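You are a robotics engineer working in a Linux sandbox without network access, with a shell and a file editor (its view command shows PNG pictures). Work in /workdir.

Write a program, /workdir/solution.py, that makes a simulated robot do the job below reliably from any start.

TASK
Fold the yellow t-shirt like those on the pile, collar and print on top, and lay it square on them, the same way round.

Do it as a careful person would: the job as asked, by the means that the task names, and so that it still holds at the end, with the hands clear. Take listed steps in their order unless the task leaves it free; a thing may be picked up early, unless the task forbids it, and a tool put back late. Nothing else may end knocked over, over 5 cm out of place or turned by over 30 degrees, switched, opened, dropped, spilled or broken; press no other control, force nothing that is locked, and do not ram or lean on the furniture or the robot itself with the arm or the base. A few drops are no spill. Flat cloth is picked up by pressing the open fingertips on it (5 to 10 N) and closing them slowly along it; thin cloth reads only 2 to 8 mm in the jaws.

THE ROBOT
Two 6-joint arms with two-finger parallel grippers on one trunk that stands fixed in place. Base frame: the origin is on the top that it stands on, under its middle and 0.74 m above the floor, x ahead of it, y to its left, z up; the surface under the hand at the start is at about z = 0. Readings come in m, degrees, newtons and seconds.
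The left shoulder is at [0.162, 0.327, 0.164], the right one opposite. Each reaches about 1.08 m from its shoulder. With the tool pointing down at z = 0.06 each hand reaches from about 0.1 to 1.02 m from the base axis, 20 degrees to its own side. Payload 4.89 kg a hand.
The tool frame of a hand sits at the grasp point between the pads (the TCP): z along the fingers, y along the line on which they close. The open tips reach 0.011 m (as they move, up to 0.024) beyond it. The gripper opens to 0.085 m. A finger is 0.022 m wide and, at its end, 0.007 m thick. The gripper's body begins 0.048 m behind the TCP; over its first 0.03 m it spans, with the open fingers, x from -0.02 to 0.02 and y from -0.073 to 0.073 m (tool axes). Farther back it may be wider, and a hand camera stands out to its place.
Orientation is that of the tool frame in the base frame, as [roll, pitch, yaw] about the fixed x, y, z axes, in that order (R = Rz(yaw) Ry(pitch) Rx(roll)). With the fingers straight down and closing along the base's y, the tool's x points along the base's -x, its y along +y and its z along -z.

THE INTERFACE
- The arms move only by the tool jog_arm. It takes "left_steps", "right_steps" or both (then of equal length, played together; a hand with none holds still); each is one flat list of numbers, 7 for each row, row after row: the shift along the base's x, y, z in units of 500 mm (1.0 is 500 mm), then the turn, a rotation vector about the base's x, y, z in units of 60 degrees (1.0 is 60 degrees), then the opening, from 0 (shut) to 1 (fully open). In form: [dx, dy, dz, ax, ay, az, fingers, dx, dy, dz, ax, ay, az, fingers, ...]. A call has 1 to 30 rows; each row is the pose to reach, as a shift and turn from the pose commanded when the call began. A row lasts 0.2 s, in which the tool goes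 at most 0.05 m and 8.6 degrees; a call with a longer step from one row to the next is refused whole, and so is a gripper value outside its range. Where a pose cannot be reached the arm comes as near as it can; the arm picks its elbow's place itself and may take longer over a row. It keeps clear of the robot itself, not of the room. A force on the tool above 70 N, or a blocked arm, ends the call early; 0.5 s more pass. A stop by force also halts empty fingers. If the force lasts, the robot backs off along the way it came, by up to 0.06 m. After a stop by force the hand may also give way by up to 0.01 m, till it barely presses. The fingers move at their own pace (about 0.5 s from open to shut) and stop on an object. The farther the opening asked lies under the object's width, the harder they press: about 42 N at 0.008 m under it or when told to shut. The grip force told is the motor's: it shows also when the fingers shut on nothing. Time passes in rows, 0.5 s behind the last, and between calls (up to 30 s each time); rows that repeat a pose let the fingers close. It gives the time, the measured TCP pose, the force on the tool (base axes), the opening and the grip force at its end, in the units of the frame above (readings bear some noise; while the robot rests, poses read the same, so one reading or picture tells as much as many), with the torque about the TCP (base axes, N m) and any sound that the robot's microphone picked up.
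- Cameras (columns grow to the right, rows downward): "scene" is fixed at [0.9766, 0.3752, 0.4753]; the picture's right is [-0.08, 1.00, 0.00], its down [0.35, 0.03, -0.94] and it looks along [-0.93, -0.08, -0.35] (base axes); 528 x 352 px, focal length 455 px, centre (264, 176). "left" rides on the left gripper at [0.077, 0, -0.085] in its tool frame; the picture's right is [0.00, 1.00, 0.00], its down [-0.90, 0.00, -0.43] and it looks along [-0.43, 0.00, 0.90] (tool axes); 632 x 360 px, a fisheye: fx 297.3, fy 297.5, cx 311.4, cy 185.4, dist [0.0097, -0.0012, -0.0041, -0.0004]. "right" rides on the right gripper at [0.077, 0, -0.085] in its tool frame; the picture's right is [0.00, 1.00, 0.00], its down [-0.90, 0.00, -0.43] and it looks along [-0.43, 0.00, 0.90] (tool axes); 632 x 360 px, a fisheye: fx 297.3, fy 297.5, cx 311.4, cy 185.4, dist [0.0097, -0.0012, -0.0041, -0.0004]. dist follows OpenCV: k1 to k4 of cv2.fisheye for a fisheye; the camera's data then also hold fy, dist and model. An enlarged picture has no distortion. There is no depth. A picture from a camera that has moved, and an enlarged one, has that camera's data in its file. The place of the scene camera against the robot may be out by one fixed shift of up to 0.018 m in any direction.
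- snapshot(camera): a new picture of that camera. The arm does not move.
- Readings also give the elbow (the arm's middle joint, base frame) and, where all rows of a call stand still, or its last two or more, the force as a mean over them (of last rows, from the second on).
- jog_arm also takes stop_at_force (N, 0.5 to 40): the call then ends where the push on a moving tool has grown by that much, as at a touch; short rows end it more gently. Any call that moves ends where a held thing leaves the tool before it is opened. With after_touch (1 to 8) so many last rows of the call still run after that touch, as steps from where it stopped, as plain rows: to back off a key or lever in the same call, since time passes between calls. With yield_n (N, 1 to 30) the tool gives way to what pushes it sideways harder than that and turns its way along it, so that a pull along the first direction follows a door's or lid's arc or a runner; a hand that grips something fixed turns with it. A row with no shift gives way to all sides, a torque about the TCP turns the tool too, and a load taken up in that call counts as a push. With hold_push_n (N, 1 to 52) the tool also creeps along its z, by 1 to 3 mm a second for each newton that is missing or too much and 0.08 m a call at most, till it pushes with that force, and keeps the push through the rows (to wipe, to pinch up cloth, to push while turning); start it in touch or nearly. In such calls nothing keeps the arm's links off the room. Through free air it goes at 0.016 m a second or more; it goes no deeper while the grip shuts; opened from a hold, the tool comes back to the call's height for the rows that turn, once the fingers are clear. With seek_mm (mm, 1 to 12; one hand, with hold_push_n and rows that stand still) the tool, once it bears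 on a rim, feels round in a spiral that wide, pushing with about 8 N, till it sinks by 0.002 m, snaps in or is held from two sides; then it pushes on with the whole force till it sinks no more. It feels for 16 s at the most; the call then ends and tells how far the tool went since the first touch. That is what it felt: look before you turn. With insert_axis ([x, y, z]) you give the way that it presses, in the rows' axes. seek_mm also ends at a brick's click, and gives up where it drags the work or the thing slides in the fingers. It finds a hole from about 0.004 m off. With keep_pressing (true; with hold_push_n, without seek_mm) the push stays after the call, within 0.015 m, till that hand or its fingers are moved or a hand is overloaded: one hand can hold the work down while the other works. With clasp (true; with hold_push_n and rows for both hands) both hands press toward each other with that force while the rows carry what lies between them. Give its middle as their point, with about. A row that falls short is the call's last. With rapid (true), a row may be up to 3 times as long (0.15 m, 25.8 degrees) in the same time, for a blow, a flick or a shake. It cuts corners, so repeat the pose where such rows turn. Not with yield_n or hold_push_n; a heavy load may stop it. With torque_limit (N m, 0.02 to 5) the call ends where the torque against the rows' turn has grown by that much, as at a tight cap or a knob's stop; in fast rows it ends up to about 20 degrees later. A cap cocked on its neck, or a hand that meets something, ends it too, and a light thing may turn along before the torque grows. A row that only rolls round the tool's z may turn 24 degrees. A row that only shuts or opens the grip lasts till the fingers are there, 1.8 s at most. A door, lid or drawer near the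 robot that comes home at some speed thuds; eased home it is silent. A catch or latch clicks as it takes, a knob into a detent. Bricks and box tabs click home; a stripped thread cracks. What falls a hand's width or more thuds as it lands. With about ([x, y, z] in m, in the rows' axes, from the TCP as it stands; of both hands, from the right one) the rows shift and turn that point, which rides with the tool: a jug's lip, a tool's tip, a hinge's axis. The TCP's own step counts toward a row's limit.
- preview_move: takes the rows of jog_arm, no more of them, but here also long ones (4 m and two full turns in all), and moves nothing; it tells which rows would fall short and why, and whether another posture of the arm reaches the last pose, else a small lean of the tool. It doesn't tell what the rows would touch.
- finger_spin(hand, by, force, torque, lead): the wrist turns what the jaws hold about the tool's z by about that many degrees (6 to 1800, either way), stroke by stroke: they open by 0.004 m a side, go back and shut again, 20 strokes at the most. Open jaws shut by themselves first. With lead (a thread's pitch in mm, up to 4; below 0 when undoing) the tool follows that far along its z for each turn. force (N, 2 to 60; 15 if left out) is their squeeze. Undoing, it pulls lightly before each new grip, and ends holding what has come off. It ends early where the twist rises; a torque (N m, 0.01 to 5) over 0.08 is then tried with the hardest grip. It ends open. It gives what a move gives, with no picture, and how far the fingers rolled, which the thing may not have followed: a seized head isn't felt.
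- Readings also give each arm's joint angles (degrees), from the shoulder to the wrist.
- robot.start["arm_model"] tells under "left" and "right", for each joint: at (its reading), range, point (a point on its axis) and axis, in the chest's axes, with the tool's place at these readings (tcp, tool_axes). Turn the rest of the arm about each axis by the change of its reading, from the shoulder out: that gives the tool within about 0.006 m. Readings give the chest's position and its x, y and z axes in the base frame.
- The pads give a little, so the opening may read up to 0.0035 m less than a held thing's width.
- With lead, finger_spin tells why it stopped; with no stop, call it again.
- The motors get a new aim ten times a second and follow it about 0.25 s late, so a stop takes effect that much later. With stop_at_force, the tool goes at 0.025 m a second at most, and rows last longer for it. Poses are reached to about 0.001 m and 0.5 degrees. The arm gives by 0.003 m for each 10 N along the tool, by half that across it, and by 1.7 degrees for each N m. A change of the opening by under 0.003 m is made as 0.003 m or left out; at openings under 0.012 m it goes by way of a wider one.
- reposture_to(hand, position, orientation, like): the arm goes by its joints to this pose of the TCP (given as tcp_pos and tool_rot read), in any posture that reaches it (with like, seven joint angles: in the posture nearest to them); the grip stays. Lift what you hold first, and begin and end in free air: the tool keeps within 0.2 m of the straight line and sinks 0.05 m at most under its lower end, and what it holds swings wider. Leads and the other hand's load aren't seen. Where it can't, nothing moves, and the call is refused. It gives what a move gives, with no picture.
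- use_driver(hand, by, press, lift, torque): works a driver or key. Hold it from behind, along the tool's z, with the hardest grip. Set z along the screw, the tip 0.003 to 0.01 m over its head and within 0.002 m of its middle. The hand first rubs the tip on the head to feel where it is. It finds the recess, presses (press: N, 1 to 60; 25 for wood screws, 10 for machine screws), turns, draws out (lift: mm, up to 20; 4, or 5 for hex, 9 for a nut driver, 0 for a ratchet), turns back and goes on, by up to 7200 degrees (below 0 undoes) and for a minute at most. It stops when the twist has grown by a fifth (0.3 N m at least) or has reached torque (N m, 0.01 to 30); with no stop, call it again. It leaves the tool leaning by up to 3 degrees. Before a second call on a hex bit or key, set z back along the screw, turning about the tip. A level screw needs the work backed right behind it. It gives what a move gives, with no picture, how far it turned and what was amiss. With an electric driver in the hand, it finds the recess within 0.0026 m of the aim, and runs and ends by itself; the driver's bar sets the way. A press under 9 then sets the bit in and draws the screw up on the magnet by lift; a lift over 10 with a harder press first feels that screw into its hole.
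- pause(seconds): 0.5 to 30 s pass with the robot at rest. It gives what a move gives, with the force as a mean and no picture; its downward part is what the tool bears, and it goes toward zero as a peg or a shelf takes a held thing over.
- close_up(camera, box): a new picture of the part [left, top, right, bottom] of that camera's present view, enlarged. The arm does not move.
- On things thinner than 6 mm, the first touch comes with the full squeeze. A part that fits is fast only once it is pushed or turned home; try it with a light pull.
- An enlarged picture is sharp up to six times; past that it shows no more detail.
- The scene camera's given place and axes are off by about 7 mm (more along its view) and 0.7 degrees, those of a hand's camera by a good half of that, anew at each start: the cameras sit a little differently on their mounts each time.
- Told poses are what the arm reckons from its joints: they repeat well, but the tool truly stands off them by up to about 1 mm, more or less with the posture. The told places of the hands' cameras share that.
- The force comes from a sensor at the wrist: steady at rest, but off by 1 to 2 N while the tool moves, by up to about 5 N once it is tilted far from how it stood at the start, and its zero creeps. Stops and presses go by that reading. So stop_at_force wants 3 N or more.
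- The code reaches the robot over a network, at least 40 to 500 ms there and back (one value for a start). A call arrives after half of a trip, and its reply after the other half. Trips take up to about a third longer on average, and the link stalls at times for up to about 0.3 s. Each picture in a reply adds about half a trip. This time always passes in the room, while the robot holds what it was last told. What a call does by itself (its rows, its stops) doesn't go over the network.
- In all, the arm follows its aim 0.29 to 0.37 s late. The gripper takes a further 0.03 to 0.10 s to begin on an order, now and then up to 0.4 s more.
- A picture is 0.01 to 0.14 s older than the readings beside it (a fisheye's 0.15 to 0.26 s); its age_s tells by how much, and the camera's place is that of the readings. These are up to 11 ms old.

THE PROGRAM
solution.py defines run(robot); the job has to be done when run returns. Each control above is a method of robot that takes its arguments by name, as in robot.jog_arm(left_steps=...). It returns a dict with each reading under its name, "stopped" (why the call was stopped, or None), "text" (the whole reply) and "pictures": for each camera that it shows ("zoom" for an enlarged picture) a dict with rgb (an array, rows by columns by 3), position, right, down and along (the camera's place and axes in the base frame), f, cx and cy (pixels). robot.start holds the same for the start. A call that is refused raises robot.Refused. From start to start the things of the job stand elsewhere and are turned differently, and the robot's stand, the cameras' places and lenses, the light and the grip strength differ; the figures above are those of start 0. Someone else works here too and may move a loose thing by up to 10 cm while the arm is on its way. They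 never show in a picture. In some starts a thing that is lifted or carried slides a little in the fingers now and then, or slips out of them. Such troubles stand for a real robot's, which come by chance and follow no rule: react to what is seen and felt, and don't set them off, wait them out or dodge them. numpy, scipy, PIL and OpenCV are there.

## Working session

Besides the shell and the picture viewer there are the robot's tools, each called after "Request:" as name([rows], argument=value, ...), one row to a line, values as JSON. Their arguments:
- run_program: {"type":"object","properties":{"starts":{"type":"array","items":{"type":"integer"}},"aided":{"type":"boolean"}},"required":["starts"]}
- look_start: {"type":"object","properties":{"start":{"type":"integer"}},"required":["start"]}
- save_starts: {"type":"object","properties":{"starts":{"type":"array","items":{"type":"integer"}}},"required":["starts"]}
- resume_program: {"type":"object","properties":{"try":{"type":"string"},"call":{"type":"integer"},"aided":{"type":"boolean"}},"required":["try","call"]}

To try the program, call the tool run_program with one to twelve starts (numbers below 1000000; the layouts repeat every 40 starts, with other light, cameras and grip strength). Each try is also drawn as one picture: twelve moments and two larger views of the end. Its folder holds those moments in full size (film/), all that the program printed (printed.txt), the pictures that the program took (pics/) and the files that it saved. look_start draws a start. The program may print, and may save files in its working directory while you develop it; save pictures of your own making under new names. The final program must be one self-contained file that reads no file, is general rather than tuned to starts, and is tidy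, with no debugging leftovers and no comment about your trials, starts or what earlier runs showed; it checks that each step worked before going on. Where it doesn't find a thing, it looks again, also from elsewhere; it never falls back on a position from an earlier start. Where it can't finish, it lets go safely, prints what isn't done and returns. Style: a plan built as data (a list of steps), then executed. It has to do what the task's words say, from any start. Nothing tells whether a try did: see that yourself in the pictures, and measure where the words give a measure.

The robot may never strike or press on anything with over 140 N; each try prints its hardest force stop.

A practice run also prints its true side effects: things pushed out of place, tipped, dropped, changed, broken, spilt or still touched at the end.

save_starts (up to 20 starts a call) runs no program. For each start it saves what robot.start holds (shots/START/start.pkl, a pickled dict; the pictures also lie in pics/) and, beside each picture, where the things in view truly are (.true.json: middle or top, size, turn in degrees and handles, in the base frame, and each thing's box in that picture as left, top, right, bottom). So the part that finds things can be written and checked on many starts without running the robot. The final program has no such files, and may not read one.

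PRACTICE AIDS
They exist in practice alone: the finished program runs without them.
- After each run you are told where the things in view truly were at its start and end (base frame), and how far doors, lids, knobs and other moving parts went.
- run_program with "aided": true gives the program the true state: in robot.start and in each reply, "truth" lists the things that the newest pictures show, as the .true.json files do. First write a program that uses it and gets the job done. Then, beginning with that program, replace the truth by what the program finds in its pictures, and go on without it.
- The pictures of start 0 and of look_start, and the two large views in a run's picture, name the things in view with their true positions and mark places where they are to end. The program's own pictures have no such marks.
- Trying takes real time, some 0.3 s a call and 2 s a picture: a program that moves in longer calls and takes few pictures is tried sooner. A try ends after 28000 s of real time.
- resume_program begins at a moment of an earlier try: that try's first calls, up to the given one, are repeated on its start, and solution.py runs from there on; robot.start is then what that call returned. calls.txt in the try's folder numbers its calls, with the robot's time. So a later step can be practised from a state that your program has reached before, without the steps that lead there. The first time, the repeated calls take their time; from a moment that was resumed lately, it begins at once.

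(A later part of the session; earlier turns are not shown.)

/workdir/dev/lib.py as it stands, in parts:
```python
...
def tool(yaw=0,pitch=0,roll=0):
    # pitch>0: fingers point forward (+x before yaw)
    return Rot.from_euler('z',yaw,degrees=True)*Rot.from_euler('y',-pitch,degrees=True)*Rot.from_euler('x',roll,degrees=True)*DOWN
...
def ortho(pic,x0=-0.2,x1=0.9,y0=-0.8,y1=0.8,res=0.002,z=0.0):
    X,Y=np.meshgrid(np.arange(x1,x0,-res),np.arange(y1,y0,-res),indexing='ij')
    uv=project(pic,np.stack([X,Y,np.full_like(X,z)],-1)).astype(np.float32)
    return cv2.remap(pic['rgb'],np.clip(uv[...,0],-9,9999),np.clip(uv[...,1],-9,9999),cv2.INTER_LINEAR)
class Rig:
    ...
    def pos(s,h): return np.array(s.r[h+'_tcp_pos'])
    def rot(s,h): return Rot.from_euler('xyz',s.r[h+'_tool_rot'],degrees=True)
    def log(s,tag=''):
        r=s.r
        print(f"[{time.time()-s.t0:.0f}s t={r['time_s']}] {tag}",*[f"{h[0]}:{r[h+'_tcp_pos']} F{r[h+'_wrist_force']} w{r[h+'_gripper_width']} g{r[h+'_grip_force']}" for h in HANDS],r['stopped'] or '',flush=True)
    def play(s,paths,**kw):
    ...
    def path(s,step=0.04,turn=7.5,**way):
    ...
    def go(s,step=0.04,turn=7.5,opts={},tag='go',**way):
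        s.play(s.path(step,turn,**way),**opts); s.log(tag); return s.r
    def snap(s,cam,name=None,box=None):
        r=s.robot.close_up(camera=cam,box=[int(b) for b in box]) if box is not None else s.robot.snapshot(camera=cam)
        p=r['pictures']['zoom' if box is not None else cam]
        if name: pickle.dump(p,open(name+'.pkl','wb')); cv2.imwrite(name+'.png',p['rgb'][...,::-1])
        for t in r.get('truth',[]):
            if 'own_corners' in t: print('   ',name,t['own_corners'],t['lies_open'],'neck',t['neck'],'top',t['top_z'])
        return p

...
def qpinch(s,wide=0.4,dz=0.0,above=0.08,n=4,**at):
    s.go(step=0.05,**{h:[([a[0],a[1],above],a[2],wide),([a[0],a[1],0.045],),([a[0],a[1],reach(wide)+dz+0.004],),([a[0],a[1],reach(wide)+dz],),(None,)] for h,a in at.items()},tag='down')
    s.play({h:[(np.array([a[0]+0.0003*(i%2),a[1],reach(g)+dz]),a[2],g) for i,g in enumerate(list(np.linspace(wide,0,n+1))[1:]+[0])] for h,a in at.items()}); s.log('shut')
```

Request:
run_program(starts=[0,2,9,19,21,23,30,28,24,13,29,22])

```text
start 0: the program ran to its end; ended at 8 s after 6 calls; force stops 0; side effects: none; picture: runs/007_start0/film.png
truly, at the start (base frame, m): yellow painting t-shirt middle [0.287, 0.199, 0.026], its own corners (two of the hem, then the upper outer ends) [[0.268, 0.201, 0.001], [0.316, 0.155, 0.001], [0.347, 0.127, 0.005], [0.203, 0.252, 0.001]], the middle of its top edge [0.319, 0.089, 0.001], 24% lying open; folded yellow t-shirt middle [0.354, 0.438, 0.031], turned 78.0 degrees; folded yellow t-shirt middle [0.358, 0.449, 0.01], turned 75.0 degrees
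truly, at the end (base frame, m): yellow painting t-shirt middle [0.287, 0.199, 0.026], its own corners (two of the hem, then the upper outer ends) [[0.268, 0.201, 0.001], [0.316, 0.155, 0.001], [0.347, 0.127, 0.005], [0.203, 0.252, 0.001]], the middle of its top edge [0.319, 0.089, 0.001], 24% lying open; folded yellow t-shirt middle [0.354, 0.438, 0.031], turned 78.0 degrees; folded yellow t-shirt middle [0.358, 0.449, 0.01], turned 75.0 degrees
{'stopped': None, 'text': 'right hand would fall short: row 14 (row 14: the arm would meet the other arm; short by 0.034 m and 3.0 degrees; no clear posture reaches the last pose from here)', 'right hand would fall short': 'row 14 (row 14: the arm would meet the other arm; short by 0.034 m and 3.0 degrees; no clear posture reaches the last pose from here)', 'pictures': {}}
time_s: 6.8
left_tcp_pos: [0.3996, 0.2703, 0.5794]
left_tool_rot: [179.8, -20.1, -179.9]
left_wrist_force: [0.0, 0.6, 1.8]
left_moment: [-0.07, -0.08, 0.03]
left_gripper_width: 0.0853
left_grip_force: 0.2
left_joint angles: [2.2, 4.8, 0.0, 44.8, 29.5, 89.4, 2.2]
left_elbow: [0.0949, 0.412, 0.5881]
right_tcp_pos: [0.1915, 0.2297, 0.2188]
right_tool_rot: [179.8, -1.4, -122.8]
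right_wrist_force: [0.3, -0.3, -0.4]
right_moment: [0.06, 0.02, 0.03]
right_gripper_width: 0.0853
right_grip_force: 0.0
right_joint angles: [66.7, 24.0, 0.0, 79.1, 101.8, 89.6, 9.6]
right_elbow: [0.122, -0.2581, 0.5521]
right hand out of reach, approached as far as the arm can: row 14 (row 14: the arm would meet the other arm; short by 0.034 m and 3.0 degrees)
right joints allow a turn about the tool's z of: [50.0, -180.0]
chest position: [-0.0, -0.0002, 0.1639]
chest axes: [[1.0, 0.0001, 0.0], [-0.0001, 1.0, 0.0], [0.0, 0.0, 1.0]] None
time_s: 7.8
left_tcp_pos: [0.3996, 0.2702, 0.5794]
left_tool_rot: [179.8, -20.1, -179.9]
left_wrist_force: [-0.3, 0.6, 1.8]
left_moment: [-0.06, -0.11, 0.03]
left_gripper_width: 0.0853
left_grip_force: 0.1
left_joint angles: [2.2, 4.8, 0.0, 44.8, 29.5, 89.4, 2.2]
left_elbow: [0.0961, 0.4122, 0.5879]
right_tcp_pos: [0.1917, 0.2297, 0.2189]
right_tool_rot: [179.8, -1.3, -122.8]
right_wrist_force: [0.3, -0.2, -0.3]
right_moment: [0.04, 0.03, 0.02]
right_gripper_width: 0.0853
right_grip_force: 0.1
right_joint angles: [66.7, 24.0, 0.0, 79.2, 101.9, 89.5, 9.5]
right_elbow: [0.1219, -0.2589, 0.5519]
right hand out of reach, approached as far as the arm can: row 1 (row 1: the arm would meet the other arm; short by 0.034 m and 1.0 degrees)
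right joints allow a turn about the tool's z of: [50.0, -180.0]
chest position: [-0.0, -0.0002, 0.1639]
chest axes: [[1.0, 0.0, 0.0], [0.0, 1.0, 0.0], [0.0, 0.0, 1.0]] None

start 2: the program ran to its end; ended at 4 s after 3 calls; force stops 0; side effects: none; picture: runs/007_start2/film.png
truly, at the start (base frame, m): yellow painting t-shirt middle [0.221, -0.051, 0.026], its own corners (two of the hem, then the upper outer ends) [[0.203, -0.044, 0.001], [0.237, -0.102, 0.001], [0.259, -0.138, 0.005], [0.155, 0.022, 0.001]], the middle of its top edge [0.221, -0.166, 0.001], 24% lying open; folded yellow t-shirt middle [0.425, 0.147, 0.031], turned 51.0 degrees; folded yellow t-shirt middle [0.427, 0.152, 0.01], turned 48.0 degrees
truly, at the end (base frame, m): yellow painting t-shirt middle [0.221, -0.051, 0.026], its own corners (two of the hem, then the upper outer ends) [[0.203, -0.044, 0.001], [0.237, -0.102, 0.001], [0.259, -0.138, 0.005], [0.155, 0.022, 0.001]], the middle of its top edge [0.221, -0.166, 0.001], 24% lying open

start 9: the program ran to its end; ended at 3 s after 3 calls; force stops 0; side effects: none; picture: runs/007_start9/film.png
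truly, at the start (base frame, m): yellow painting t-shirt middle [0.204, 0.06, 0.026], its own corners (two of the hem, then the upper outer ends) [[0.223, 0.06, 0.001], [0.171, 0.101, 0.001], [0.138, 0.127, 0.005], [0.292, 0.015, 0.001]], the middle of its top edge [0.163, 0.167, 0.001], 24% lying open; folded yellow t-shirt middle [0.267, -0.203, 0.031], turned -93.0 degrees; folded yellow t-shirt middle [0.265, -0.214, 0.01], turned -95.0 degrees
truly, at the end (base frame, m): yellow painting t-shirt middle [0.204, 0.06, 0.026], its own corners (two of the hem, then the upper outer ends) [[0.223, 0.06, 0.001], [0.171, 0.101, 0.001], [0.138, 0.127, 0.005], [0.292, 0.015, 0.001]], the middle of its top edge [0.163, 0.167, 0.001], 24% lying open

start 19: the program ran to its end; ended at 4 s after 3 calls; force stops 0; side effects: none; picture: runs/007_start19/film.png
truly, at the start (base frame, m): yellow painting t-shirt middle [0.331, -0.095, 0.026], its own corners (two of the hem, then the upper outer ends) [[0.32, -0.11, 0.001], [0.385, -0.094, 0.001], [0.425, -0.083, 0.005], [0.242, -0.138, 0.001]], the middle of its top edge [0.442, -0.127, 0.001], 24% lying open
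truly, at the end (base frame, m): yellow painting t-shirt middle [0.331, -0.095, 0.026], its own corners (two of the hem, then the upper outer ends) [[0.32, -0.11, 0.001], [0.385, -0.094, 0.001], [0.425, -0.083, 0.005], [0.242, -0.138, 0.001]], the middle of its top edge [0.442, -0.127, 0.001], 24% lying open

start 21: the program ran to its end; ended at 3 s after 3 calls; force stops 0; side effects: none; picture: runs/007_start21/film.png
truly, at the start (base frame, m): yellow painting t-shirt middle [0.337, 0.139, 0.026], its own corners (two of the hem, then the upper outer ends) [[0.322, 0.151, 0.001], [0.338, 0.086, 0.001], [0.349, 0.045, 0.005], [0.295, 0.228, 0.001]], the middle of its top edge [0.304, 0.029, 0.001], 24% lying open; folded yellow t-shirt middle [0.509, 0.406, 0.031], turned 78.0 degrees; folded yellow t-shirt middle [0.515, 0.415, 0.01], turned 76.0 degrees
truly, at the end (base frame, m): yellow painting t-shirt middle [0.337, 0.139, 0.026], its own corners (two of the hem, then the upper outer ends) [[0.322, 0.151, 0.001], [0.338, 0.086, 0.001], [0.349, 0.045, 0.005], [0.295, 0.228, 0.001]], the middle of its top edge [0.304, 0.029, 0.001], 24% lying open

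start 23: the program ran to its end; ended at 2 s after 3 calls; force stops 0; side effects: none; picture: runs/007_start23/film.png
truly, at the start (base frame, m): yellow painting t-shirt middle [0.236, -0.034, 0.026], its own corners (two of the hem, then the upper outer ends) [[0.219, -0.026, 0.001], [0.25, -0.085, 0.001], [0.27, -0.123, 0.005], [0.174, 0.043, 0.001]], the middle of its top edge [0.231, -0.149, 0.001], 24% lying open; folded yellow t-shirt middle [0.48, 0.166, 0.031], turned 68.0 degrees; folded yellow t-shirt middle [0.485, 0.174, 0.01], turned 66.0 degrees
truly, at the end (base frame, m): yellow painting t-shirt middle [0.236, -0.034, 0.026], its own corners (two of the hem, then the upper outer ends) [[0.219, -0.026, 0.001], [0.25, -0.085, 0.001], [0.27, -0.123, 0.005], [0.174, 0.043, 0.001]], the middle of its top edge [0.231, -0.149, 0.001], 24% lying open

start 30: the program ran to its end; ended at 3 s after 3 calls; force stops 0; side effects: none; picture: runs/007_start30/film.png
truly, at the start (base frame, m): yellow painting t-shirt middle [0.223, 0.051, 0.026], its own corners (two of the hem, then the upper outer ends) [[0.211, 0.066, 0.001], [0.21, 0.0, 0.001], [0.21, -0.043, 0.005], [0.205, 0.149, 0.001]], the middle of its top edge [0.163, -0.047, 0.001], 24% lying open; folded yellow t-shirt middle [0.472, 0.149, 0.031], turned 45.0 degrees; folded yellow t-shirt middle [0.48, 0.155, 0.01], turned 42.0 degrees
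truly, at the end (base frame, m): yellow painting t-shirt middle [0.223, 0.051, 0.026], its own corners (two of the hem, then the upper outer ends) [[0.211, 0.066, 0.001], [0.21, 0.0, 0.001], [0.21, -0.043, 0.005], [0.205, 0.149, 0.001]], the middle of its top edge [0.163, -0.047, 0.001], 24% lying open

start 28: the program ran to its end; ended at 3 s after 3 calls; force stops 0; side effects: none; picture: runs/007_start28/film.png
truly, at the start (base frame, m): yellow painting t-shirt middle [0.346, -0.073, 0.026], its own corners (two of the hem, then the upper outer ends) [[0.327, -0.067, 0.001], [0.366, -0.122, 0.001], [0.39, -0.156, 0.005], [0.274, -0.004, 0.001]], the middle of its top edge [0.355, -0.187, 0.001], 24% lying open; folded yellow t-shirt middle [0.322, 0.136, 0.031], turned 81.0 degrees; folded yellow t-shirt middle [0.325, 0.15, 0.01], turned 79.0 degrees
truly, at the end (base frame, m): yellow painting t-shirt middle [0.346, -0.073, 0.026], its own corners (two of the hem, then the upper outer ends) [[0.327, -0.067, 0.001], [0.366, -0.122, 0.001], [0.39, -0.156, 0.005], [0.274, -0.004, 0.001]], the middle of its top edge [0.355, -0.187, 0.001], 24% lying open

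start 24: the program ran to its end; ended at 3 s after 3 calls; force stops 0; side effects: none; picture: runs/007_start24/film.png
truly, at the start (base frame, m): yellow painting t-shirt middle [0.319, -0.024, 0.026], its own corners (two of the hem, then the upper outer ends) [[0.301, -0.019, 0.001], [0.34, -0.073, 0.001], [0.366, -0.106, 0.005], [0.246, 0.043, 0.001]], the middle of its top edge [0.331, -0.138, 0.001], 24% lying open
truly, at the end (base frame, m): yellow painting t-shirt middle [0.319, -0.024, 0.026], its own corners (two of the hem, then the upper outer ends) [[0.301, -0.019, 0.001], [0.34, -0.073, 0.001], [0.366, -0.106, 0.005], [0.246, 0.043, 0.001]], the middle of its top edge [0.331, -0.138, 0.001], 24% lying open

start 13: the program ran to its end; ended at 3 s after 3 calls; force stops 0; side effects: none; picture: runs/007_start13/film.png
truly, at the start (base frame, m): yellow painting t-shirt middle [0.335, -0.089, 0.026], its own corners (two of the hem, then the upper outer ends) [[0.317, -0.095, 0.001], [0.38, -0.118, 0.001], [0.42, -0.133, 0.005], [0.238, -0.073, 0.001]], the middle of its top edge [0.408, -0.178, 0.001], 24% lying open; folded yellow t-shirt middle [0.293, 0.238, 0.031], turned 88.0 degrees; folded yellow t-shirt middle [0.295, 0.249, 0.01], turned 86.0 degrees
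truly, at the end (base frame, m): yellow painting t-shirt middle [0.335, -0.089, 0.026], its own corners (two of the hem, then the upper outer ends) [[0.317, -0.095, 0.001], [0.38, -0.118, 0.001], [0.42, -0.133, 0.005], [0.238, -0.073, 0.001]], the middle of its top edge [0.408, -0.178, 0.001], 24% lying open

start 29: the program ran to its end; ended at 3 s after 3 calls; force stops 0; side effects: none; picture: runs/007_start29/film.png
truly, at the start (base frame, m): yellow painting t-shirt middle [0.31, 0.043, 0.026], its own corners (two of the hem, then the upper outer ends) [[0.292, 0.035, 0.001], [0.357, 0.017, 0.001], [0.397, 0.007, 0.005], [0.211, 0.049, 0.001]], the middle of its top edge [0.39, -0.04, 0.001], 24% lying open; folded yellow t-shirt middle [0.315, 0.317, 0.031], turned 107.0 degrees; folded yellow t-shirt middle [0.313, 0.32, 0.01], turned 104.0 degrees
truly, at the end (base frame, m): yellow painting t-shirt middle [0.31, 0.043, 0.026], its own corners (two of the hem, then the upper outer ends) [[0.292, 0.035, 0.001], [0.357, 0.017, 0.001], [0.397, 0.007, 0.005], [0.211, 0.049, 0.001]], the middle of its top edge [0.39, -0.04, 0.001], 24% lying open

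start 22: the program ran to its end; ended at 2 s after 3 calls; force stops 0; side effects: none; picture: runs/007_start22/film.png
truly, at the start (base frame, m): yellow painting t-shirt middle [0.26, -0.055, 0.026], its own corners (two of the hem, then the upper outer ends) [[0.243, -0.047, 0.001], [0.272, -0.107, 0.001], [0.292, -0.145, 0.005], [0.199, 0.023, 0.001]], the middle of its top edge [0.252, -0.17, 0.001], 24% lying open
truly, at the end (base frame, m): yellow painting t-shirt middle [0.26, -0.055, 0.026], its own corners (two of the hem, then the upper outer ends) [[0.243, -0.047, 0.001], [0.272, -0.107, 0.001], [0.292, -0.145, 0.005], [0.199, 0.023, 0.001]], the middle of its top edge [0.252, -0.17, 0.001], 24% lying open
```

```bash
cd /workdir; python3 -c "
import sys; sys.path.insert(0,'dev')
from lib import *
ims=[]
for s in [0, 2, 9, 19, 21, 23, 30, 28, 24, 13, 29, 22]:
    L=lambda n: pickle.load(open(f'runs/007_start{s}/'+n+'.pkl','rb'))
    a=ortho(L('l'),-0.3,0.9,-0.9,0.9,0.004); b=ortho(L('r'),-0.3,0.9,-0.9,0.9,0.004)
    im=np.hstack([a[:,:225],b[:,225:]]).copy()
    for x in np.arange(-0.2,0.9,0.2): cv2.line(im,(0,int((0.9-x)/0.004)),(450,int((0.9-x)/0.004)),(255,255,255) if abs(x)<0.01 else (130,130,130),1)
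    for y in np.arange(-0.8,0.9,0.2): cv2.line(im,(int((0.9-y)/0.004),0),(int((0.9-y)/0.004),300),(130,130,130),1)
    for y in (-0.42,0.42): cv2.circle(im,(int((0.9-y)/0.004),210),19,(255,0,0),1)
    cv2.putText(im,str(s),(5,20),0,0.7,(255,0,0),2); ims.append(im)
cv2.imwrite('dev/v.png',np.vstack([np.hstack(ims[i:i+4]) for i in (0,4,8)])[...,::-1])
"
```

```text
(no output)
```

View /workdir/dev/v.png

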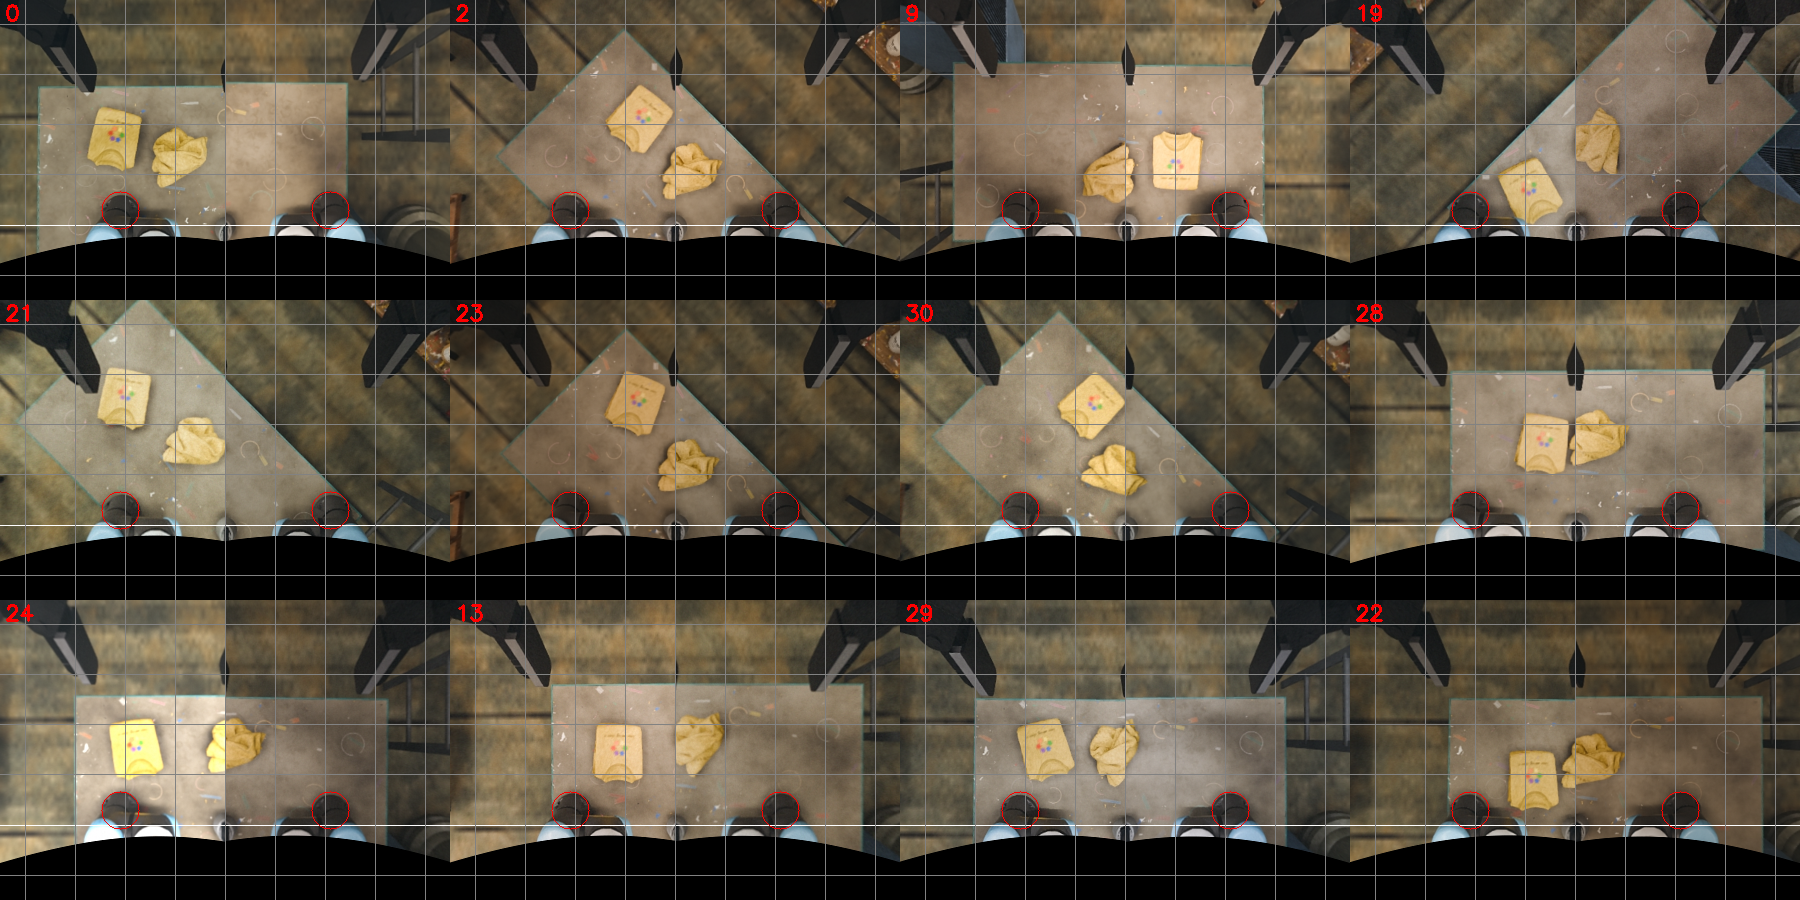

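```bash
cd /workdir; cat > dev/t1.py <<'E'
import sys; sys.path.insert(0,'dev')
from lib import *
ims=[]
for s in [0, 2, 9, 19, 21, 23, 30, 28, 24, 13, 29, 22]:
    L=lambda n: pickle.load(open(f'runs/007_start{s}/'+n+'.pkl','rb'))
    a=L('l')['rgb'].astype(np.float32)+1
    a=cv2.GaussianBlur(a,(0,0),0.8)
    y=((a[...,0]+a[...,1])/2-a[...,2])/((a[...,0]+a[...,1])/2+10)
    im=cv2.applyColorMap(np.clip(y/0.8*255,0,255).astype(np.uint8),cv2.COLORMAP_JET)
    im=cv2.resize(im,None,fx=0.7,fy=0.7)
    ims.append(im)
cv2.imwrite('dev/v.png',np.vstack([np.hstack(ims[i:i+4]) for i in (0,4,8)]))
E
python3 dev/t1.py
```

```text
(no output)
```

View /workdir/dev/v.png

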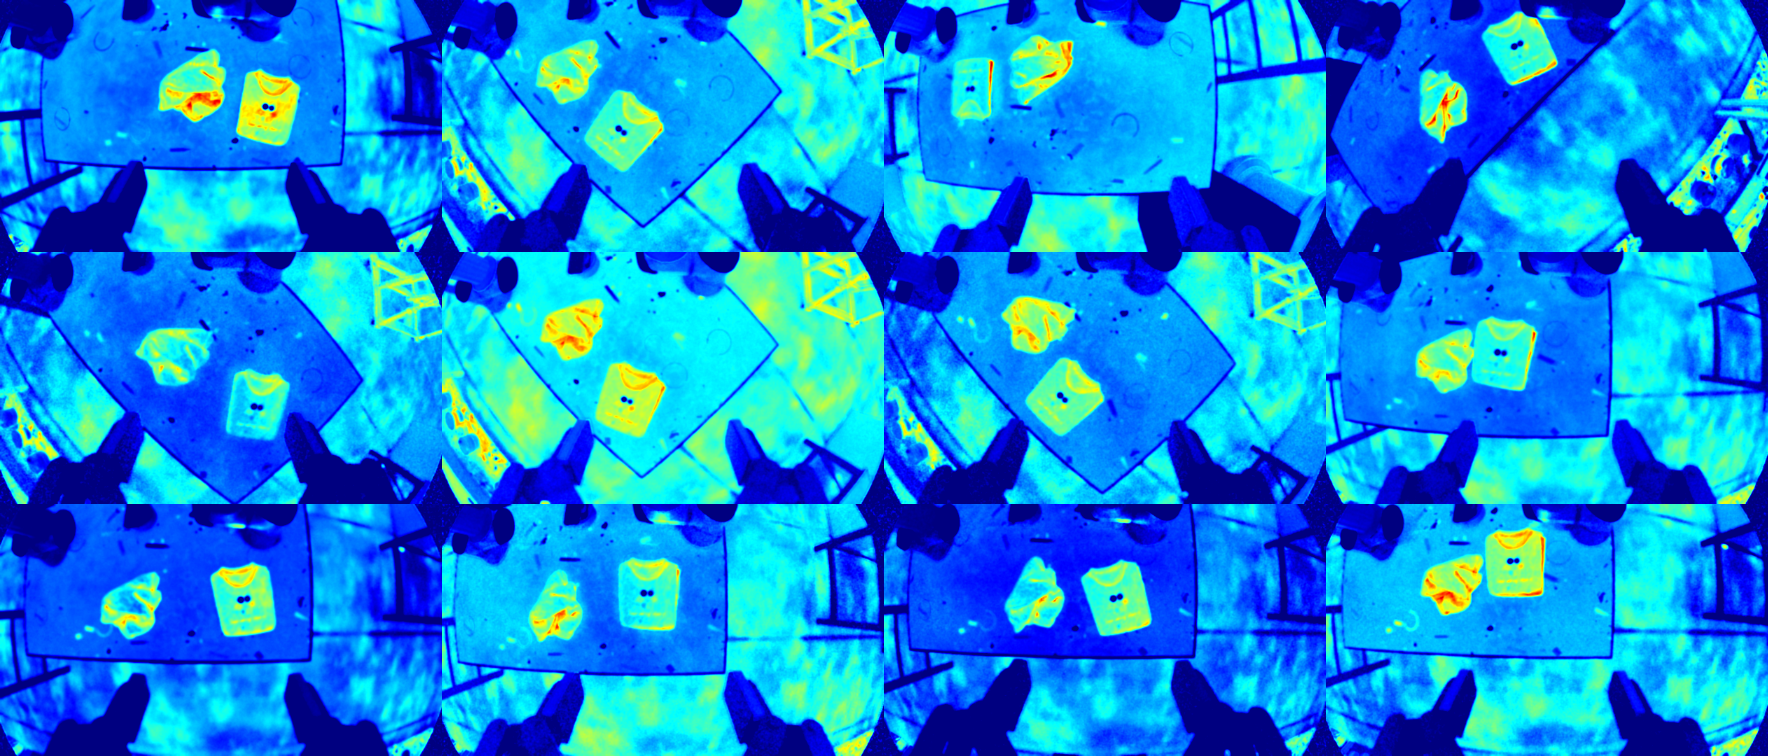

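```bash
cd /workdir; cat >> dev/lib.py <<'E'
RES=0.002; X1,Y1=0.9,0.8
def to_xy(ij): ij=np.asarray(ij,float); return np.stack([X1-ij[...,0]*RES,Y1-ij[...,1]*RES],-1)
def to_ij(xy): xy=np.asarray(xy,float); return np.stack([(X1-xy[...,0])/RES,(Y1-xy[...,1])/RES],-1)
def mask0(pic,region,name=None):
    im=ortho(pic,z=0.005); a=cv2.GaussianBlur(im.astype(np.float32),(0,0),0.8)
    ok=region&(a.min(-1)>15); t=np.median(a[ok],0); a=a/t*100
    y=(a[...,1]*0.6+a[...,0]*0.4-a[...,2])/(a[...,1]*0.6+a[...,0]*0.4+15)
    m=((y>0.15)&region&(a[...,0]>a[...,1]*0.8)).astype(np.uint8)
    m=cv2.morphologyEx(m,cv2.MORPH_OPEN,np.ones((3,3),np.uint8))
    n,lab,st,_=cv2.connectedComponentsWithStats(m); m=lab==1+np.argmax(st[1:,4])
    return im,m
def region0():
    X,Y=np.meshgrid(np.arange(0.9,-0.2,-RES),np.arange(0.8,-0.8,-RES),indexing='ij')
    return (X>0.03)&(X<0.56)&(Y>-0.49)&(Y<0.31)
def shake(g,hands,kind):
    if not kind: return
    d={1:[0,0,-0.10],2:[0.09,0,0]}[kind]; d=np.array(d,float)
    seq=[1,0,1,0,1,0,0] if kind==1 else [0.5,-0.5,0.5,-0.5,0.5,-0.5,0,0]
    g.play({h:[(g.pos(h)+d*k,g.rot(h),g.grip[h]) for k in seq] for h in hands},rapid=True); g.log('shake')
E
cat > solution.py <<'E'
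import sys,os; sys.path.insert(0,'/workdir/dev')
from lib import *
def run(robot):
    k=int(os.getcwd().split('start')[-1])//40
    sys.stdout=open('log.txt','w')
    g=Rig(robot); reg=region0(); S={'left':1,'right':-1}; O={'left':'right','right':'left'}
    if k==0:
        for w in (1,0.75,0.5,0.25,0):
            g.go(right=[([0.35,-0.15,0.032],tool(0),w)]); g.go(right=[([0.35,-0.15,0.0],)],opts=dict(stop_at_force=6)); g.r=robot.pause(seconds=0.5); g.log(f'cal {w}'); g.go(right=[([0.35,-0.15,0.032],)])
    h,x,y,yaw=[('left',0.178,0.255,-20),('right',0.385,0.205,80),('right',0.345,0.095,-40),('left',0.232,0.28,0)][k%4]; kind=k//4
    o=O[h]; yc=-0.08; xc=0.36
    g.go(step=0.05,**{o:[([0.4,0.55 if o=='left' else -0.3,0.4],)]})
    g.go(step=0.05,**{h:[([x,y,0.2],tool(yaw))]})
    qpinch(g,**{h:(x,y,tool(yaw))})
    for c in range(4):
        s=S[h]; o=O[h]
        p=g.pos(h); q=g.pos(o)
        if c==0: g.go(step=0.05,**{h:[([p[0],p[1],0.2],),([xc,yc-s*0.1,0.6],tool(0))],o:[([0.42,yc-s*0.45,0.42],tool(0,-20),0.5)]})
        else:
            g.go(step=0.05,**{h:[([xc,yc-s*0.1+s*0.1,0.35],)],o:[([xc,yc-s*0.25,0.15],)]})
            g.go(**{o:[(None,None,0.6),(None,),(None,)]})
            g.go(step=0.05,**{h:[([xc,yc-s*0.05,0.5],),([xc,yc-s*0.1,0.6],)],o:[([xc,yc-s*0.38,0.3],),([0.42,yc-s*0.45,0.42],tool(0,-20),0.5)]})
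        shake(g,[h],kind)
        g.snap('scene')
        g.go(step=0.05,**{h:[([xc,yc+s*0.28,0.22],)],o:[([0.42,yc-s*0.12,0.42],)]})
        pic=g.snap(o,f'p{c}'); im,m=mask0(pic,reg)
        P=to_xy(np.argwhere(m)); d=np.linalg.norm(P-[xc,yc+s*0.28],axis=1); d[(P[:,1]-yc)*s>0.2]=0
        tip=P[d>d.max()-0.004].mean(0); near=P[np.linalg.norm(P-tip,axis=1)<0.04]; u=near.mean(0)-tip; u/=np.linalg.norm(u)
        at=tip+u*0.013; yaw=(np.degrees(np.arctan2(u[1],u[0]))-90+90)%180-90
        cv2.circle(im,tuple(to_ij(at)[::-1].astype(int)),4,(255,0,0),1); cv2.imwrite(f'o{c}.png',im[140:440,200:680,::-1])
        print('tip',tip,yaw)
        g.go(step=0.05,**{o:[([*at,0.12],tool(yaw))]})
        qpinch(g,wide=0.5,**{o:(*at,tool(yaw))})
        h=o
    g.go(step=0.05,left=[([xc,yc+0.15,0.2],tool(0)),([0.25,yc+0.22,0.5],)],right=[([xc,yc-0.15,0.2],tool(0)),([0.25,yc-0.22,0.5],)])
    g.snap('scene','s1')
    g.go(step=0.05,left=[([0.52,yc+0.22,0.42],),([0.2,yc+0.22,0.04],)],right=[([0.52,yc-0.22,0.42],),([0.2,yc-0.22,0.04],)])
    g.go(left=[(None,None,0.6),(None,),(None,)],right=[(None,None,0.6),(None,),(None,)])
    g.go(step=0.05,left=[([0.42,0.4,0.45],)],right=[([0.42,-0.1,0.52],tool(0,-20),1)])
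    pic=g.snap('right','end'); cv2.imwrite('o4.png',ortho(pic)[140:440,200:680,::-1])
E
```

```text
(no output)
```

Request:
run_program(starts=[0,40,80,120,160,200,240,280,320,360,400,440], aided=true)

```text
start 0: the program crashed; ended at 33 s after 24 calls; force stops 0; side effects: none; picture: runs/008_start0/film.png
truly, at the start (base frame, m): yellow painting t-shirt middle [0.287, 0.199, 0.026], its own corners (two of the hem, then the upper outer ends) [[0.268, 0.201, 0.001], [0.316, 0.155, 0.001], [0.347, 0.127, 0.005], [0.203, 0.252, 0.001]], the middle of its top edge [0.319, 0.089, 0.001], 24% lying open; folded yellow t-shirt middle [0.354, 0.438, 0.031], turned 78.0 degrees; folded yellow t-shirt middle [0.358, 0.449, 0.01], turned 75.0 degrees
truly, at the end (base frame, m): yellow painting t-shirt middle [0.287, 0.199, 0.026], its own corners (two of the hem, then the upper outer ends) [[0.268, 0.201, 0.001], [0.316, 0.155, 0.001], [0.347, 0.127, 0.005], [0.203, 0.252, 0.001]], the middle of its top edge [0.319, 0.089, 0.001], 24% lying open; folded yellow t-shirt middle [0.354, 0.438, 0.031], turned 78.0 degrees; folded yellow t-shirt middle [0.358, 0.449, 0.01], turned 75.0 degrees
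Traceback (most recent call last):
  File "solution.py", line 14, in run
    qpinch(g,**{h:(x,y,tool(yaw))})
    ~~~~~~^^^^^^^^^^^^^^^^^^^^^^^^^
  File "/workdir/dev/lib.py", line 86, in qpinch
    s.play({h:[(np.array([a[0]+0.0003*(i%2),a[1],reach(g)+dz]),a[2],g) for i,g in enumerate(list(np.linspace(wide,0,n+1))[1:]+[0])] for h,a in at.items()}); s.log('shut')
    ~~~~~~^^^^^^^^^^^^^^^^^^^^^^^^^^^^^^^^^^^^^^^^^^^^^^^^^^^^^^^^^^^^^^^^^^^^^^^^^^^^^^^^^^^^^^^^^^^^^^^^^^^^^^^^^^^^^^^^^^^^^^^^^^^^^^^^^^^^^^^^^^^^^^^^^
  File "/workdir/dev/lib.py", line 41, in play
    s.r=s.robot.jog_arm(**args,**kw)
        ~~~~~~~~~~~~~~~^^^^^^^^^^^^^
Refused: row 1 steps farther than a row can; nothing moved

start 40: the program ran to its end; ended at 95 s after 44 calls; force stops 0; side effects: none; picture: runs/008_start40/film.png
truly, at the start (base frame, m): yellow painting t-shirt middle [0.287, 0.199, 0.026], its own corners (two of the hem, then the upper outer ends) [[0.268, 0.201, 0.001], [0.316, 0.155, 0.001], [0.347, 0.127, 0.005], [0.203, 0.252, 0.001]], the middle of its top edge [0.319, 0.089, 0.001], 24% lying open; folded yellow t-shirt middle [0.354, 0.438, 0.031], turned 78.0 degrees; folded yellow t-shirt middle [0.358, 0.449, 0.01], turned 75.0 degrees
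truly, at the end (base frame, m): yellow painting t-shirt middle [0.274, -0.071, 0.012], its own corners (two of the hem, then the upper outer ends) [[0.412, -0.129, 0.002], [0.228, -0.324, 0.007], [0.382, -0.167, 0.001], [0.255, 0.169, 0.002]], the middle of its top edge [0.288, 0.056, 0.002], 46% lying open; folded yellow t-shirt middle [0.354, 0.438, 0.031], turned 78.0 degrees; folded yellow t-shirt middle [0.358, 0.449, 0.01], turned 75.0 degrees

start 80: the program ran to its end; ended at 100 s after 44 calls; force stops 0; side effects: none; picture: runs/008_start80/film.png
truly, at the start (base frame, m): yellow painting t-shirt middle [0.287, 0.199, 0.026], its own corners (two of the hem, then the upper outer ends) [[0.268, 0.201, 0.001], [0.316, 0.155, 0.001], [0.347, 0.127, 0.005], [0.203, 0.252, 0.001]], the middle of its top edge [0.319, 0.089, 0.001], 24% lying open; folded yellow t-shirt middle [0.354, 0.438, 0.031], turned 78.0 degrees; folded yellow t-shirt middle [0.358, 0.449, 0.01], turned 75.0 degrees
truly, at the end (base frame, m): yellow painting t-shirt middle [0.274, -0.113, 0.012], its own corners (two of the hem, then the upper outer ends) [[0.356, 0.041, 0.004], [0.216, 0.121, 0.003], [0.364, -0.134, 0.001], [0.387, -0.24, 0.009]], the middle of its top edge [0.222, -0.311, 0.035], 47% lying open; folded yellow t-shirt middle [0.354, 0.438, 0.031], turned 78.0 degrees; folded yellow t-shirt middle [0.358, 0.449, 0.01], turned 75.0 degrees

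start 120: the program crashed; ended at 6 s after 4 calls; force stops 0; side effects: none; picture: runs/008_start120/film.png
truly, at the start (base frame, m): yellow painting t-shirt middle [0.287, 0.199, 0.026], its own corners (two of the hem, then the upper outer ends) [[0.268, 0.201, 0.001], [0.316, 0.155, 0.001], [0.347, 0.127, 0.005], [0.203, 0.252, 0.001]], the middle of its top edge [0.319, 0.089, 0.001], 24% lying open; folded yellow t-shirt middle [0.354, 0.438, 0.031], turned 78.0 degrees; folded yellow t-shirt middle [0.358, 0.449, 0.01], turned 75.0 degrees
truly, at the end (base frame, m): yellow painting t-shirt middle [0.287, 0.199, 0.026], its own corners (two of the hem, then the upper outer ends) [[0.268, 0.201, 0.001], [0.316, 0.155, 0.001], [0.347, 0.127, 0.005], [0.203, 0.252, 0.001]], the middle of its top edge [0.319, 0.089, 0.001], 24% lying open; folded yellow t-shirt middle [0.354, 0.438, 0.031], turned 78.0 degrees; folded yellow t-shirt middle [0.358, 0.449, 0.01], turned 75.0 degrees
Traceback (most recent call last):
  File "solution.py", line 14, in run
    qpinch(g,**{h:(x,y,tool(yaw))})
    ~~~~~~^^^^^^^^^^^^^^^^^^^^^^^^^
  File "/workdir/dev/lib.py", line 86, in qpinch
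    s.play({h:[(np.array([a[0]+0.0003*(i%2),a[1],reach(g)+dz]),a[2],g) for i,g in enumerate(list(np.linspace(wide,0,n+1))[1:]+[0])] for h,a in at.items()}); s.log('shut')
    ~~~~~~^^^^^^^^^^^^^^^^^^^^^^^^^^^^^^^^^^^^^^^^^^^^^^^^^^^^^^^^^^^^^^^^^^^^^^^^^^^^^^^^^^^^^^^^^^^^^^^^^^^^^^^^^^^^^^^^^^^^^^^^^^^^^^^^^^^^^^^^^^^^^^^^^
  File "/workdir/dev/lib.py", line 41, in play
    s.r=s.robot.jog_arm(**args,**kw)
        ~~~~~~~~~~~~~~~^^^^^^^^^^^^^
Refused: row 1 steps farther than a row can; nothing moved

start 160: the program crashed; ended at 9 s after 4 calls; force stops 0; side effects: none; picture: runs/008_start160/film.png
truly, at the start (base frame, m): yellow painting t-shirt middle [0.287, 0.199, 0.026], its own corners (two of the hem, then the upper outer ends) [[0.268, 0.201, 0.001], [0.316, 0.155, 0.001], [0.347, 0.127, 0.005], [0.203, 0.252, 0.001]], the middle of its top edge [0.319, 0.089, 0.001], 24% lying open; folded yellow t-shirt middle [0.354, 0.438, 0.031], turned 78.0 degrees; folded yellow t-shirt middle [0.358, 0.449, 0.01], turned 75.0 degrees
truly, at the end (base frame, m): yellow painting t-shirt middle [0.287, 0.199, 0.026], its own corners (two of the hem, then the upper outer ends) [[0.268, 0.201, 0.001], [0.316, 0.155, 0.001], [0.347, 0.127, 0.005], [0.203, 0.252, 0.001]], the middle of its top edge [0.319, 0.089, 0.001], 24% lying open; folded yellow t-shirt middle [0.354, 0.438, 0.031], turned 78.0 degrees; folded yellow t-shirt middle [0.358, 0.449, 0.01], turned 75.0 degrees
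Traceback (most recent call last):
  File "solution.py", line 14, in run
    qpinch(g,**{h:(x,y,tool(yaw))})
    ~~~~~~^^^^^^^^^^^^^^^^^^^^^^^^^
  File "/workdir/dev/lib.py", line 86, in qpinch
    s.play({h:[(np.array([a[0]+0.0003*(i%2),a[1],reach(g)+dz]),a[2],g) for i,g in enumerate(list(np.linspace(wide,0,n+1))[1:]+[0])] for h,a in at.items()}); s.log('shut')
    ~~~~~~^^^^^^^^^^^^^^^^^^^^^^^^^^^^^^^^^^^^^^^^^^^^^^^^^^^^^^^^^^^^^^^^^^^^^^^^^^^^^^^^^^^^^^^^^^^^^^^^^^^^^^^^^^^^^^^^^^^^^^^^^^^^^^^^^^^^^^^^^^^^^^^^^
  File "/workdir/dev/lib.py", line 41, in play
    s.r=s.robot.jog_arm(**args,**kw)
        ~~~~~~~~~~~~~~~^^^^^^^^^^^^^
Refused: row 1 steps farther than a row can; nothing moved

start 200: the program ran to its end; ended at 126 s after 48 calls; force stops 0; side effects: none; picture: runs/008_start200/film.png
truly, at the start (base frame, m): yellow painting t-shirt middle [0.287, 0.2, 0.026], its own corners (two of the hem, then the upper outer ends) [[0.268, 0.201, 0.001], [0.316, 0.155, 0.001], [0.347, 0.127, 0.005], [0.203, 0.252, 0.001]], the middle of its top edge [0.319, 0.089, 0.001], 24% lying open; folded yellow t-shirt middle [0.354, 0.438, 0.031], turned 78.0 degrees; folded yellow t-shirt middle [0.357, 0.449, 0.01], turned 75.0 degrees
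truly, at the end (base frame, m): yellow painting t-shirt middle [0.265, -0.065, 0.009], its own corners (two of the hem, then the upper outer ends) [[0.406, -0.181, 0.002], [0.243, -0.317, 0.002], [0.328, -0.099, 0.001], [0.318, 0.147, 0.01]], the middle of its top edge [0.237, 0.109, 0.002], 50% lying open; folded yellow t-shirt middle [0.354, 0.438, 0.031], turned 78.0 degrees; folded yellow t-shirt middle [0.357, 0.449, 0.01], turned 75.0 degrees

start 240: the program ran to its end; ended at 121 s after 48 calls; force stops 0; side effects: none; picture: runs/008_start240/film.png
truly, at the start (base frame, m): yellow painting t-shirt middle [0.287, 0.199, 0.026], its own corners (two of the hem, then the upper outer ends) [[0.268, 0.201, 0.001], [0.316, 0.155, 0.001], [0.347, 0.127, 0.005], [0.203, 0.252, 0.001]], the middle of its top edge [0.319, 0.089, 0.001], 24% lying open; folded yellow t-shirt middle [0.354, 0.438, 0.031], turned 78.0 degrees; folded yellow t-shirt middle [0.358, 0.449, 0.01], turned 75.0 degrees
truly, at the end (base frame, m): yellow painting t-shirt middle [0.262, -0.107, 0.013], its own corners (two of the hem, then the upper outer ends) [[0.171, 0.111, 0.002], [0.334, 0.077, 0.014], [0.383, -0.231, 0.001], [0.273, -0.127, 0.001]], the middle of its top edge [0.211, -0.314, 0.002], 46% lying open; folded yellow t-shirt middle [0.354, 0.438, 0.031], turned 78.0 degrees; folded yellow t-shirt middle [0.358, 0.449, 0.01], turned 75.0 degrees

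start 280: the program crashed; ended at 7 s after 4 calls; force stops 0; side effects: none; picture: runs/008_start280/film.png
truly, at the start (base frame, m): yellow painting t-shirt middle [0.287, 0.199, 0.026], its own corners (two of the hem, then the upper outer ends) [[0.268, 0.201, 0.001], [0.316, 0.155, 0.001], [0.347, 0.127, 0.005], [0.203, 0.252, 0.001]], the middle of its top edge [0.319, 0.089, 0.001], 24% lying open; folded yellow t-shirt middle [0.354, 0.438, 0.031], turned 78.0 degrees; folded yellow t-shirt middle [0.358, 0.449, 0.01], turned 75.0 degrees
truly, at the end (base frame, m): yellow painting t-shirt middle [0.287, 0.199, 0.026], its own corners (two of the hem, then the upper outer ends) [[0.268, 0.201, 0.001], [0.316, 0.155, 0.001], [0.347, 0.127, 0.005], [0.203, 0.252, 0.001]], the middle of its top edge [0.319, 0.089, 0.001], 24% lying open; folded yellow t-shirt middle [0.354, 0.438, 0.031], turned 78.0 degrees; folded yellow t-shirt middle [0.358, 0.449, 0.01], turned 75.0 degrees
Traceback (most recent call last):
  File "solution.py", line 14, in run
    qpinch(g,**{h:(x,y,tool(yaw))})
    ~~~~~~^^^^^^^^^^^^^^^^^^^^^^^^^
  File "/workdir/dev/lib.py", line 86, in qpinch
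    s.play({h:[(np.array([a[0]+0.0003*(i%2),a[1],reach(g)+dz]),a[2],g) for i,g in enumerate(list(np.linspace(wide,0,n+1))[1:]+[0])] for h,a in at.items()}); s.log('shut')
    ~~~~~~^^^^^^^^^^^^^^^^^^^^^^^^^^^^^^^^^^^^^^^^^^^^^^^^^^^^^^^^^^^^^^^^^^^^^^^^^^^^^^^^^^^^^^^^^^^^^^^^^^^^^^^^^^^^^^^^^^^^^^^^^^^^^^^^^^^^^^^^^^^^^^^^^
  File "/workdir/dev/lib.py", line 41, in play
    s.r=s.robot.jog_arm(**args,**kw)
        ~~~~~~~~~~~~~~~^^^^^^^^^^^^^
Refused: row 1 steps farther than a row can; nothing moved

start 320: the program crashed; ended at 6 s after 4 calls; force stops 0; side effects: none; picture: runs/008_start320/film.png
truly, at the start (base frame, m): yellow painting t-shirt middle [0.287, 0.199, 0.026], its own corners (two of the hem, then the upper outer ends) [[0.268, 0.201, 0.001], [0.316, 0.155, 0.001], [0.347, 0.127, 0.005], [0.203, 0.252, 0.001]], the middle of its top edge [0.319, 0.089, 0.001], 24% lying open; folded yellow t-shirt middle [0.354, 0.438, 0.031], turned 78.0 degrees; folded yellow t-shirt middle [0.358, 0.449, 0.01], turned 75.0 degrees
truly, at the end (base frame, m): yellow painting t-shirt middle [0.287, 0.199, 0.026], its own corners (two of the hem, then the upper outer ends) [[0.268, 0.201, 0.001], [0.316, 0.155, 0.001], [0.347, 0.127, 0.005], [0.203, 0.252, 0.001]], the middle of its top edge [0.319, 0.089, 0.001], 24% lying open; folded yellow t-shirt middle [0.354, 0.438, 0.031], turned 78.0 degrees; folded yellow t-shirt middle [0.358, 0.449, 0.01], turned 75.0 degrees
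Traceback (most recent call last):
  File "solution.py", line 14, in run
    qpinch(g,**{h:(x,y,tool(yaw))})
    ~~~~~~^^^^^^^^^^^^^^^^^^^^^^^^^
  File "/workdir/dev/lib.py", line 86, in qpinch
    s.play({h:[(np.array([a[0]+0.0003*(i%2),a[1],reach(g)+dz]),a[2],g) for i,g in enumerate(list(np.linspace(wide,0,n+1))[1:]+[0])] for h,a in at.items()}); s.log('shut')
    ~~~~~~^^^^^^^^^^^^^^^^^^^^^^^^^^^^^^^^^^^^^^^^^^^^^^^^^^^^^^^^^^^^^^^^^^^^^^^^^^^^^^^^^^^^^^^^^^^^^^^^^^^^^^^^^^^^^^^^^^^^^^^^^^^^^^^^^^^^^^^^^^^^^^^^^
  File "/workdir/dev/lib.py", line 41, in play
    s.r=s.robot.jog_arm(**args,**kw)
        ~~~~~~~~~~~~~~~^^^^^^^^^^^^^
Refused: row 1 steps farther than a row can; nothing moved

start 360: the program ran to its end; ended at 106 s after 48 calls; force stops 0; side effects: none; picture: runs/008_start360/film.png
truly, at the start (base frame, m): yellow painting t-shirt middle [0.287, 0.2, 0.026], its own corners (two of the hem, then the upper outer ends) [[0.268, 0.201, 0.001], [0.316, 0.155, 0.001], [0.347, 0.127, 0.005], [0.203, 0.252, 0.001]], the middle of its top edge [0.319, 0.089, 0.001], 24% lying open; folded yellow t-shirt middle [0.354, 0.438, 0.031], turned 78.0 degrees; folded yellow t-shirt middle [0.357, 0.449, 0.01], turned 75.0 degrees
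truly, at the end (base frame, m): yellow painting t-shirt middle [0.261, -0.098, 0.014], its own corners (two of the hem, then the upper outer ends) [[0.353, -0.146, 0.002], [0.247, -0.321, 0.001], [0.274, -0.159, 0.001], [0.323, 0.081, 0.001]], the middle of its top edge [0.163, 0.021, 0.002], 43% lying open; folded yellow t-shirt middle [0.354, 0.438, 0.031], turned 78.0 degrees; folded yellow t-shirt middle [0.357, 0.449, 0.01], turned 75.0 degrees

start 400: the program ran to its end; ended at 107 s after 48 calls; force stops 0; side effects: none; picture: runs/008_start400/film.png
truly, at the start (base frame, m): yellow painting t-shirt middle [0.287, 0.199, 0.026], its own corners (two of the hem, then the upper outer ends) [[0.268, 0.201, 0.001], [0.316, 0.155, 0.001], [0.347, 0.127, 0.005], [0.203, 0.252, 0.001]], the middle of its top edge [0.319, 0.089, 0.001], 24% lying open; folded yellow t-shirt middle [0.354, 0.438, 0.031], turned 78.0 degrees; folded yellow t-shirt middle [0.358, 0.449, 0.01], turned 75.0 degrees
truly, at the end (base frame, m): yellow painting t-shirt middle [0.281, -0.102, 0.01], its own corners (two of the hem, then the upper outer ends) [[0.207, 0.157, 0.002], [0.406, -0.016, 0.002], [0.252, -0.325, 0.002], [0.338, -0.031, 0.001]], the middle of its top edge [0.293, -0.253, 0.004], 49% lying open; folded yellow t-shirt middle [0.354, 0.438, 0.031], turned 78.0 degrees; folded yellow t-shirt middle [0.358, 0.449, 0.01], turned 75.0 degrees

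start 440: the program crashed; ended at 7 s after 4 calls; force stops 0; side effects: none; picture: runs/008_start440/film.png
truly, at the start (base frame, m): yellow painting t-shirt middle [0.287, 0.199, 0.026], its own corners (two of the hem, then the upper outer ends) [[0.268, 0.201, 0.001], [0.316, 0.155, 0.001], [0.347, 0.127, 0.005], [0.203, 0.252, 0.001]], the middle of its top edge [0.319, 0.089, 0.001], 24% lying open; folded yellow t-shirt middle [0.354, 0.438, 0.031], turned 78.0 degrees; folded yellow t-shirt middle [0.358, 0.449, 0.01], turned 75.0 degrees
truly, at the end (base frame, m): yellow painting t-shirt middle [0.287, 0.199, 0.026], its own corners (two of the hem, then the upper outer ends) [[0.268, 0.201, 0.001], [0.316, 0.155, 0.001], [0.347, 0.127, 0.005], [0.203, 0.252, 0.001]], the middle of its top edge [0.319, 0.089, 0.001], 24% lying open; folded yellow t-shirt middle [0.354, 0.438, 0.031], turned 78.0 degrees; folded yellow t-shirt middle [0.358, 0.449, 0.01], turned 75.0 degrees
Traceback (most recent call last):
  File "solution.py", line 14, in run
    qpinch(g,**{h:(x,y,tool(yaw))})
    ~~~~~~^^^^^^^^^^^^^^^^^^^^^^^^^
  File "/workdir/dev/lib.py", line 86, in qpinch
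    s.play({h:[(np.array([a[0]+0.0003*(i%2),a[1],reach(g)+dz]),a[2],g) for i,g in enumerate(list(np.linspace(wide,0,n+1))[1:]+[0])] for h,a in at.items()}); s.log('shut')
    ~~~~~~^^^^^^^^^^^^^^^^^^^^^^^^^^^^^^^^^^^^^^^^^^^^^^^^^^^^^^^^^^^^^^^^^^^^^^^^^^^^^^^^^^^^^^^^^^^^^^^^^^^^^^^^^^^^^^^^^^^^^^^^^^^^^^^^^^^^^^^^^^^^^^^^^
  File "/workdir/dev/lib.py", line 41, in play
    s.r=s.robot.jog_arm(**args,**kw)
        ~~~~~~~~~~~~~~~^^^^^^^^^^^^^
Refused: row 1 steps farther than a row can; nothing moved
```

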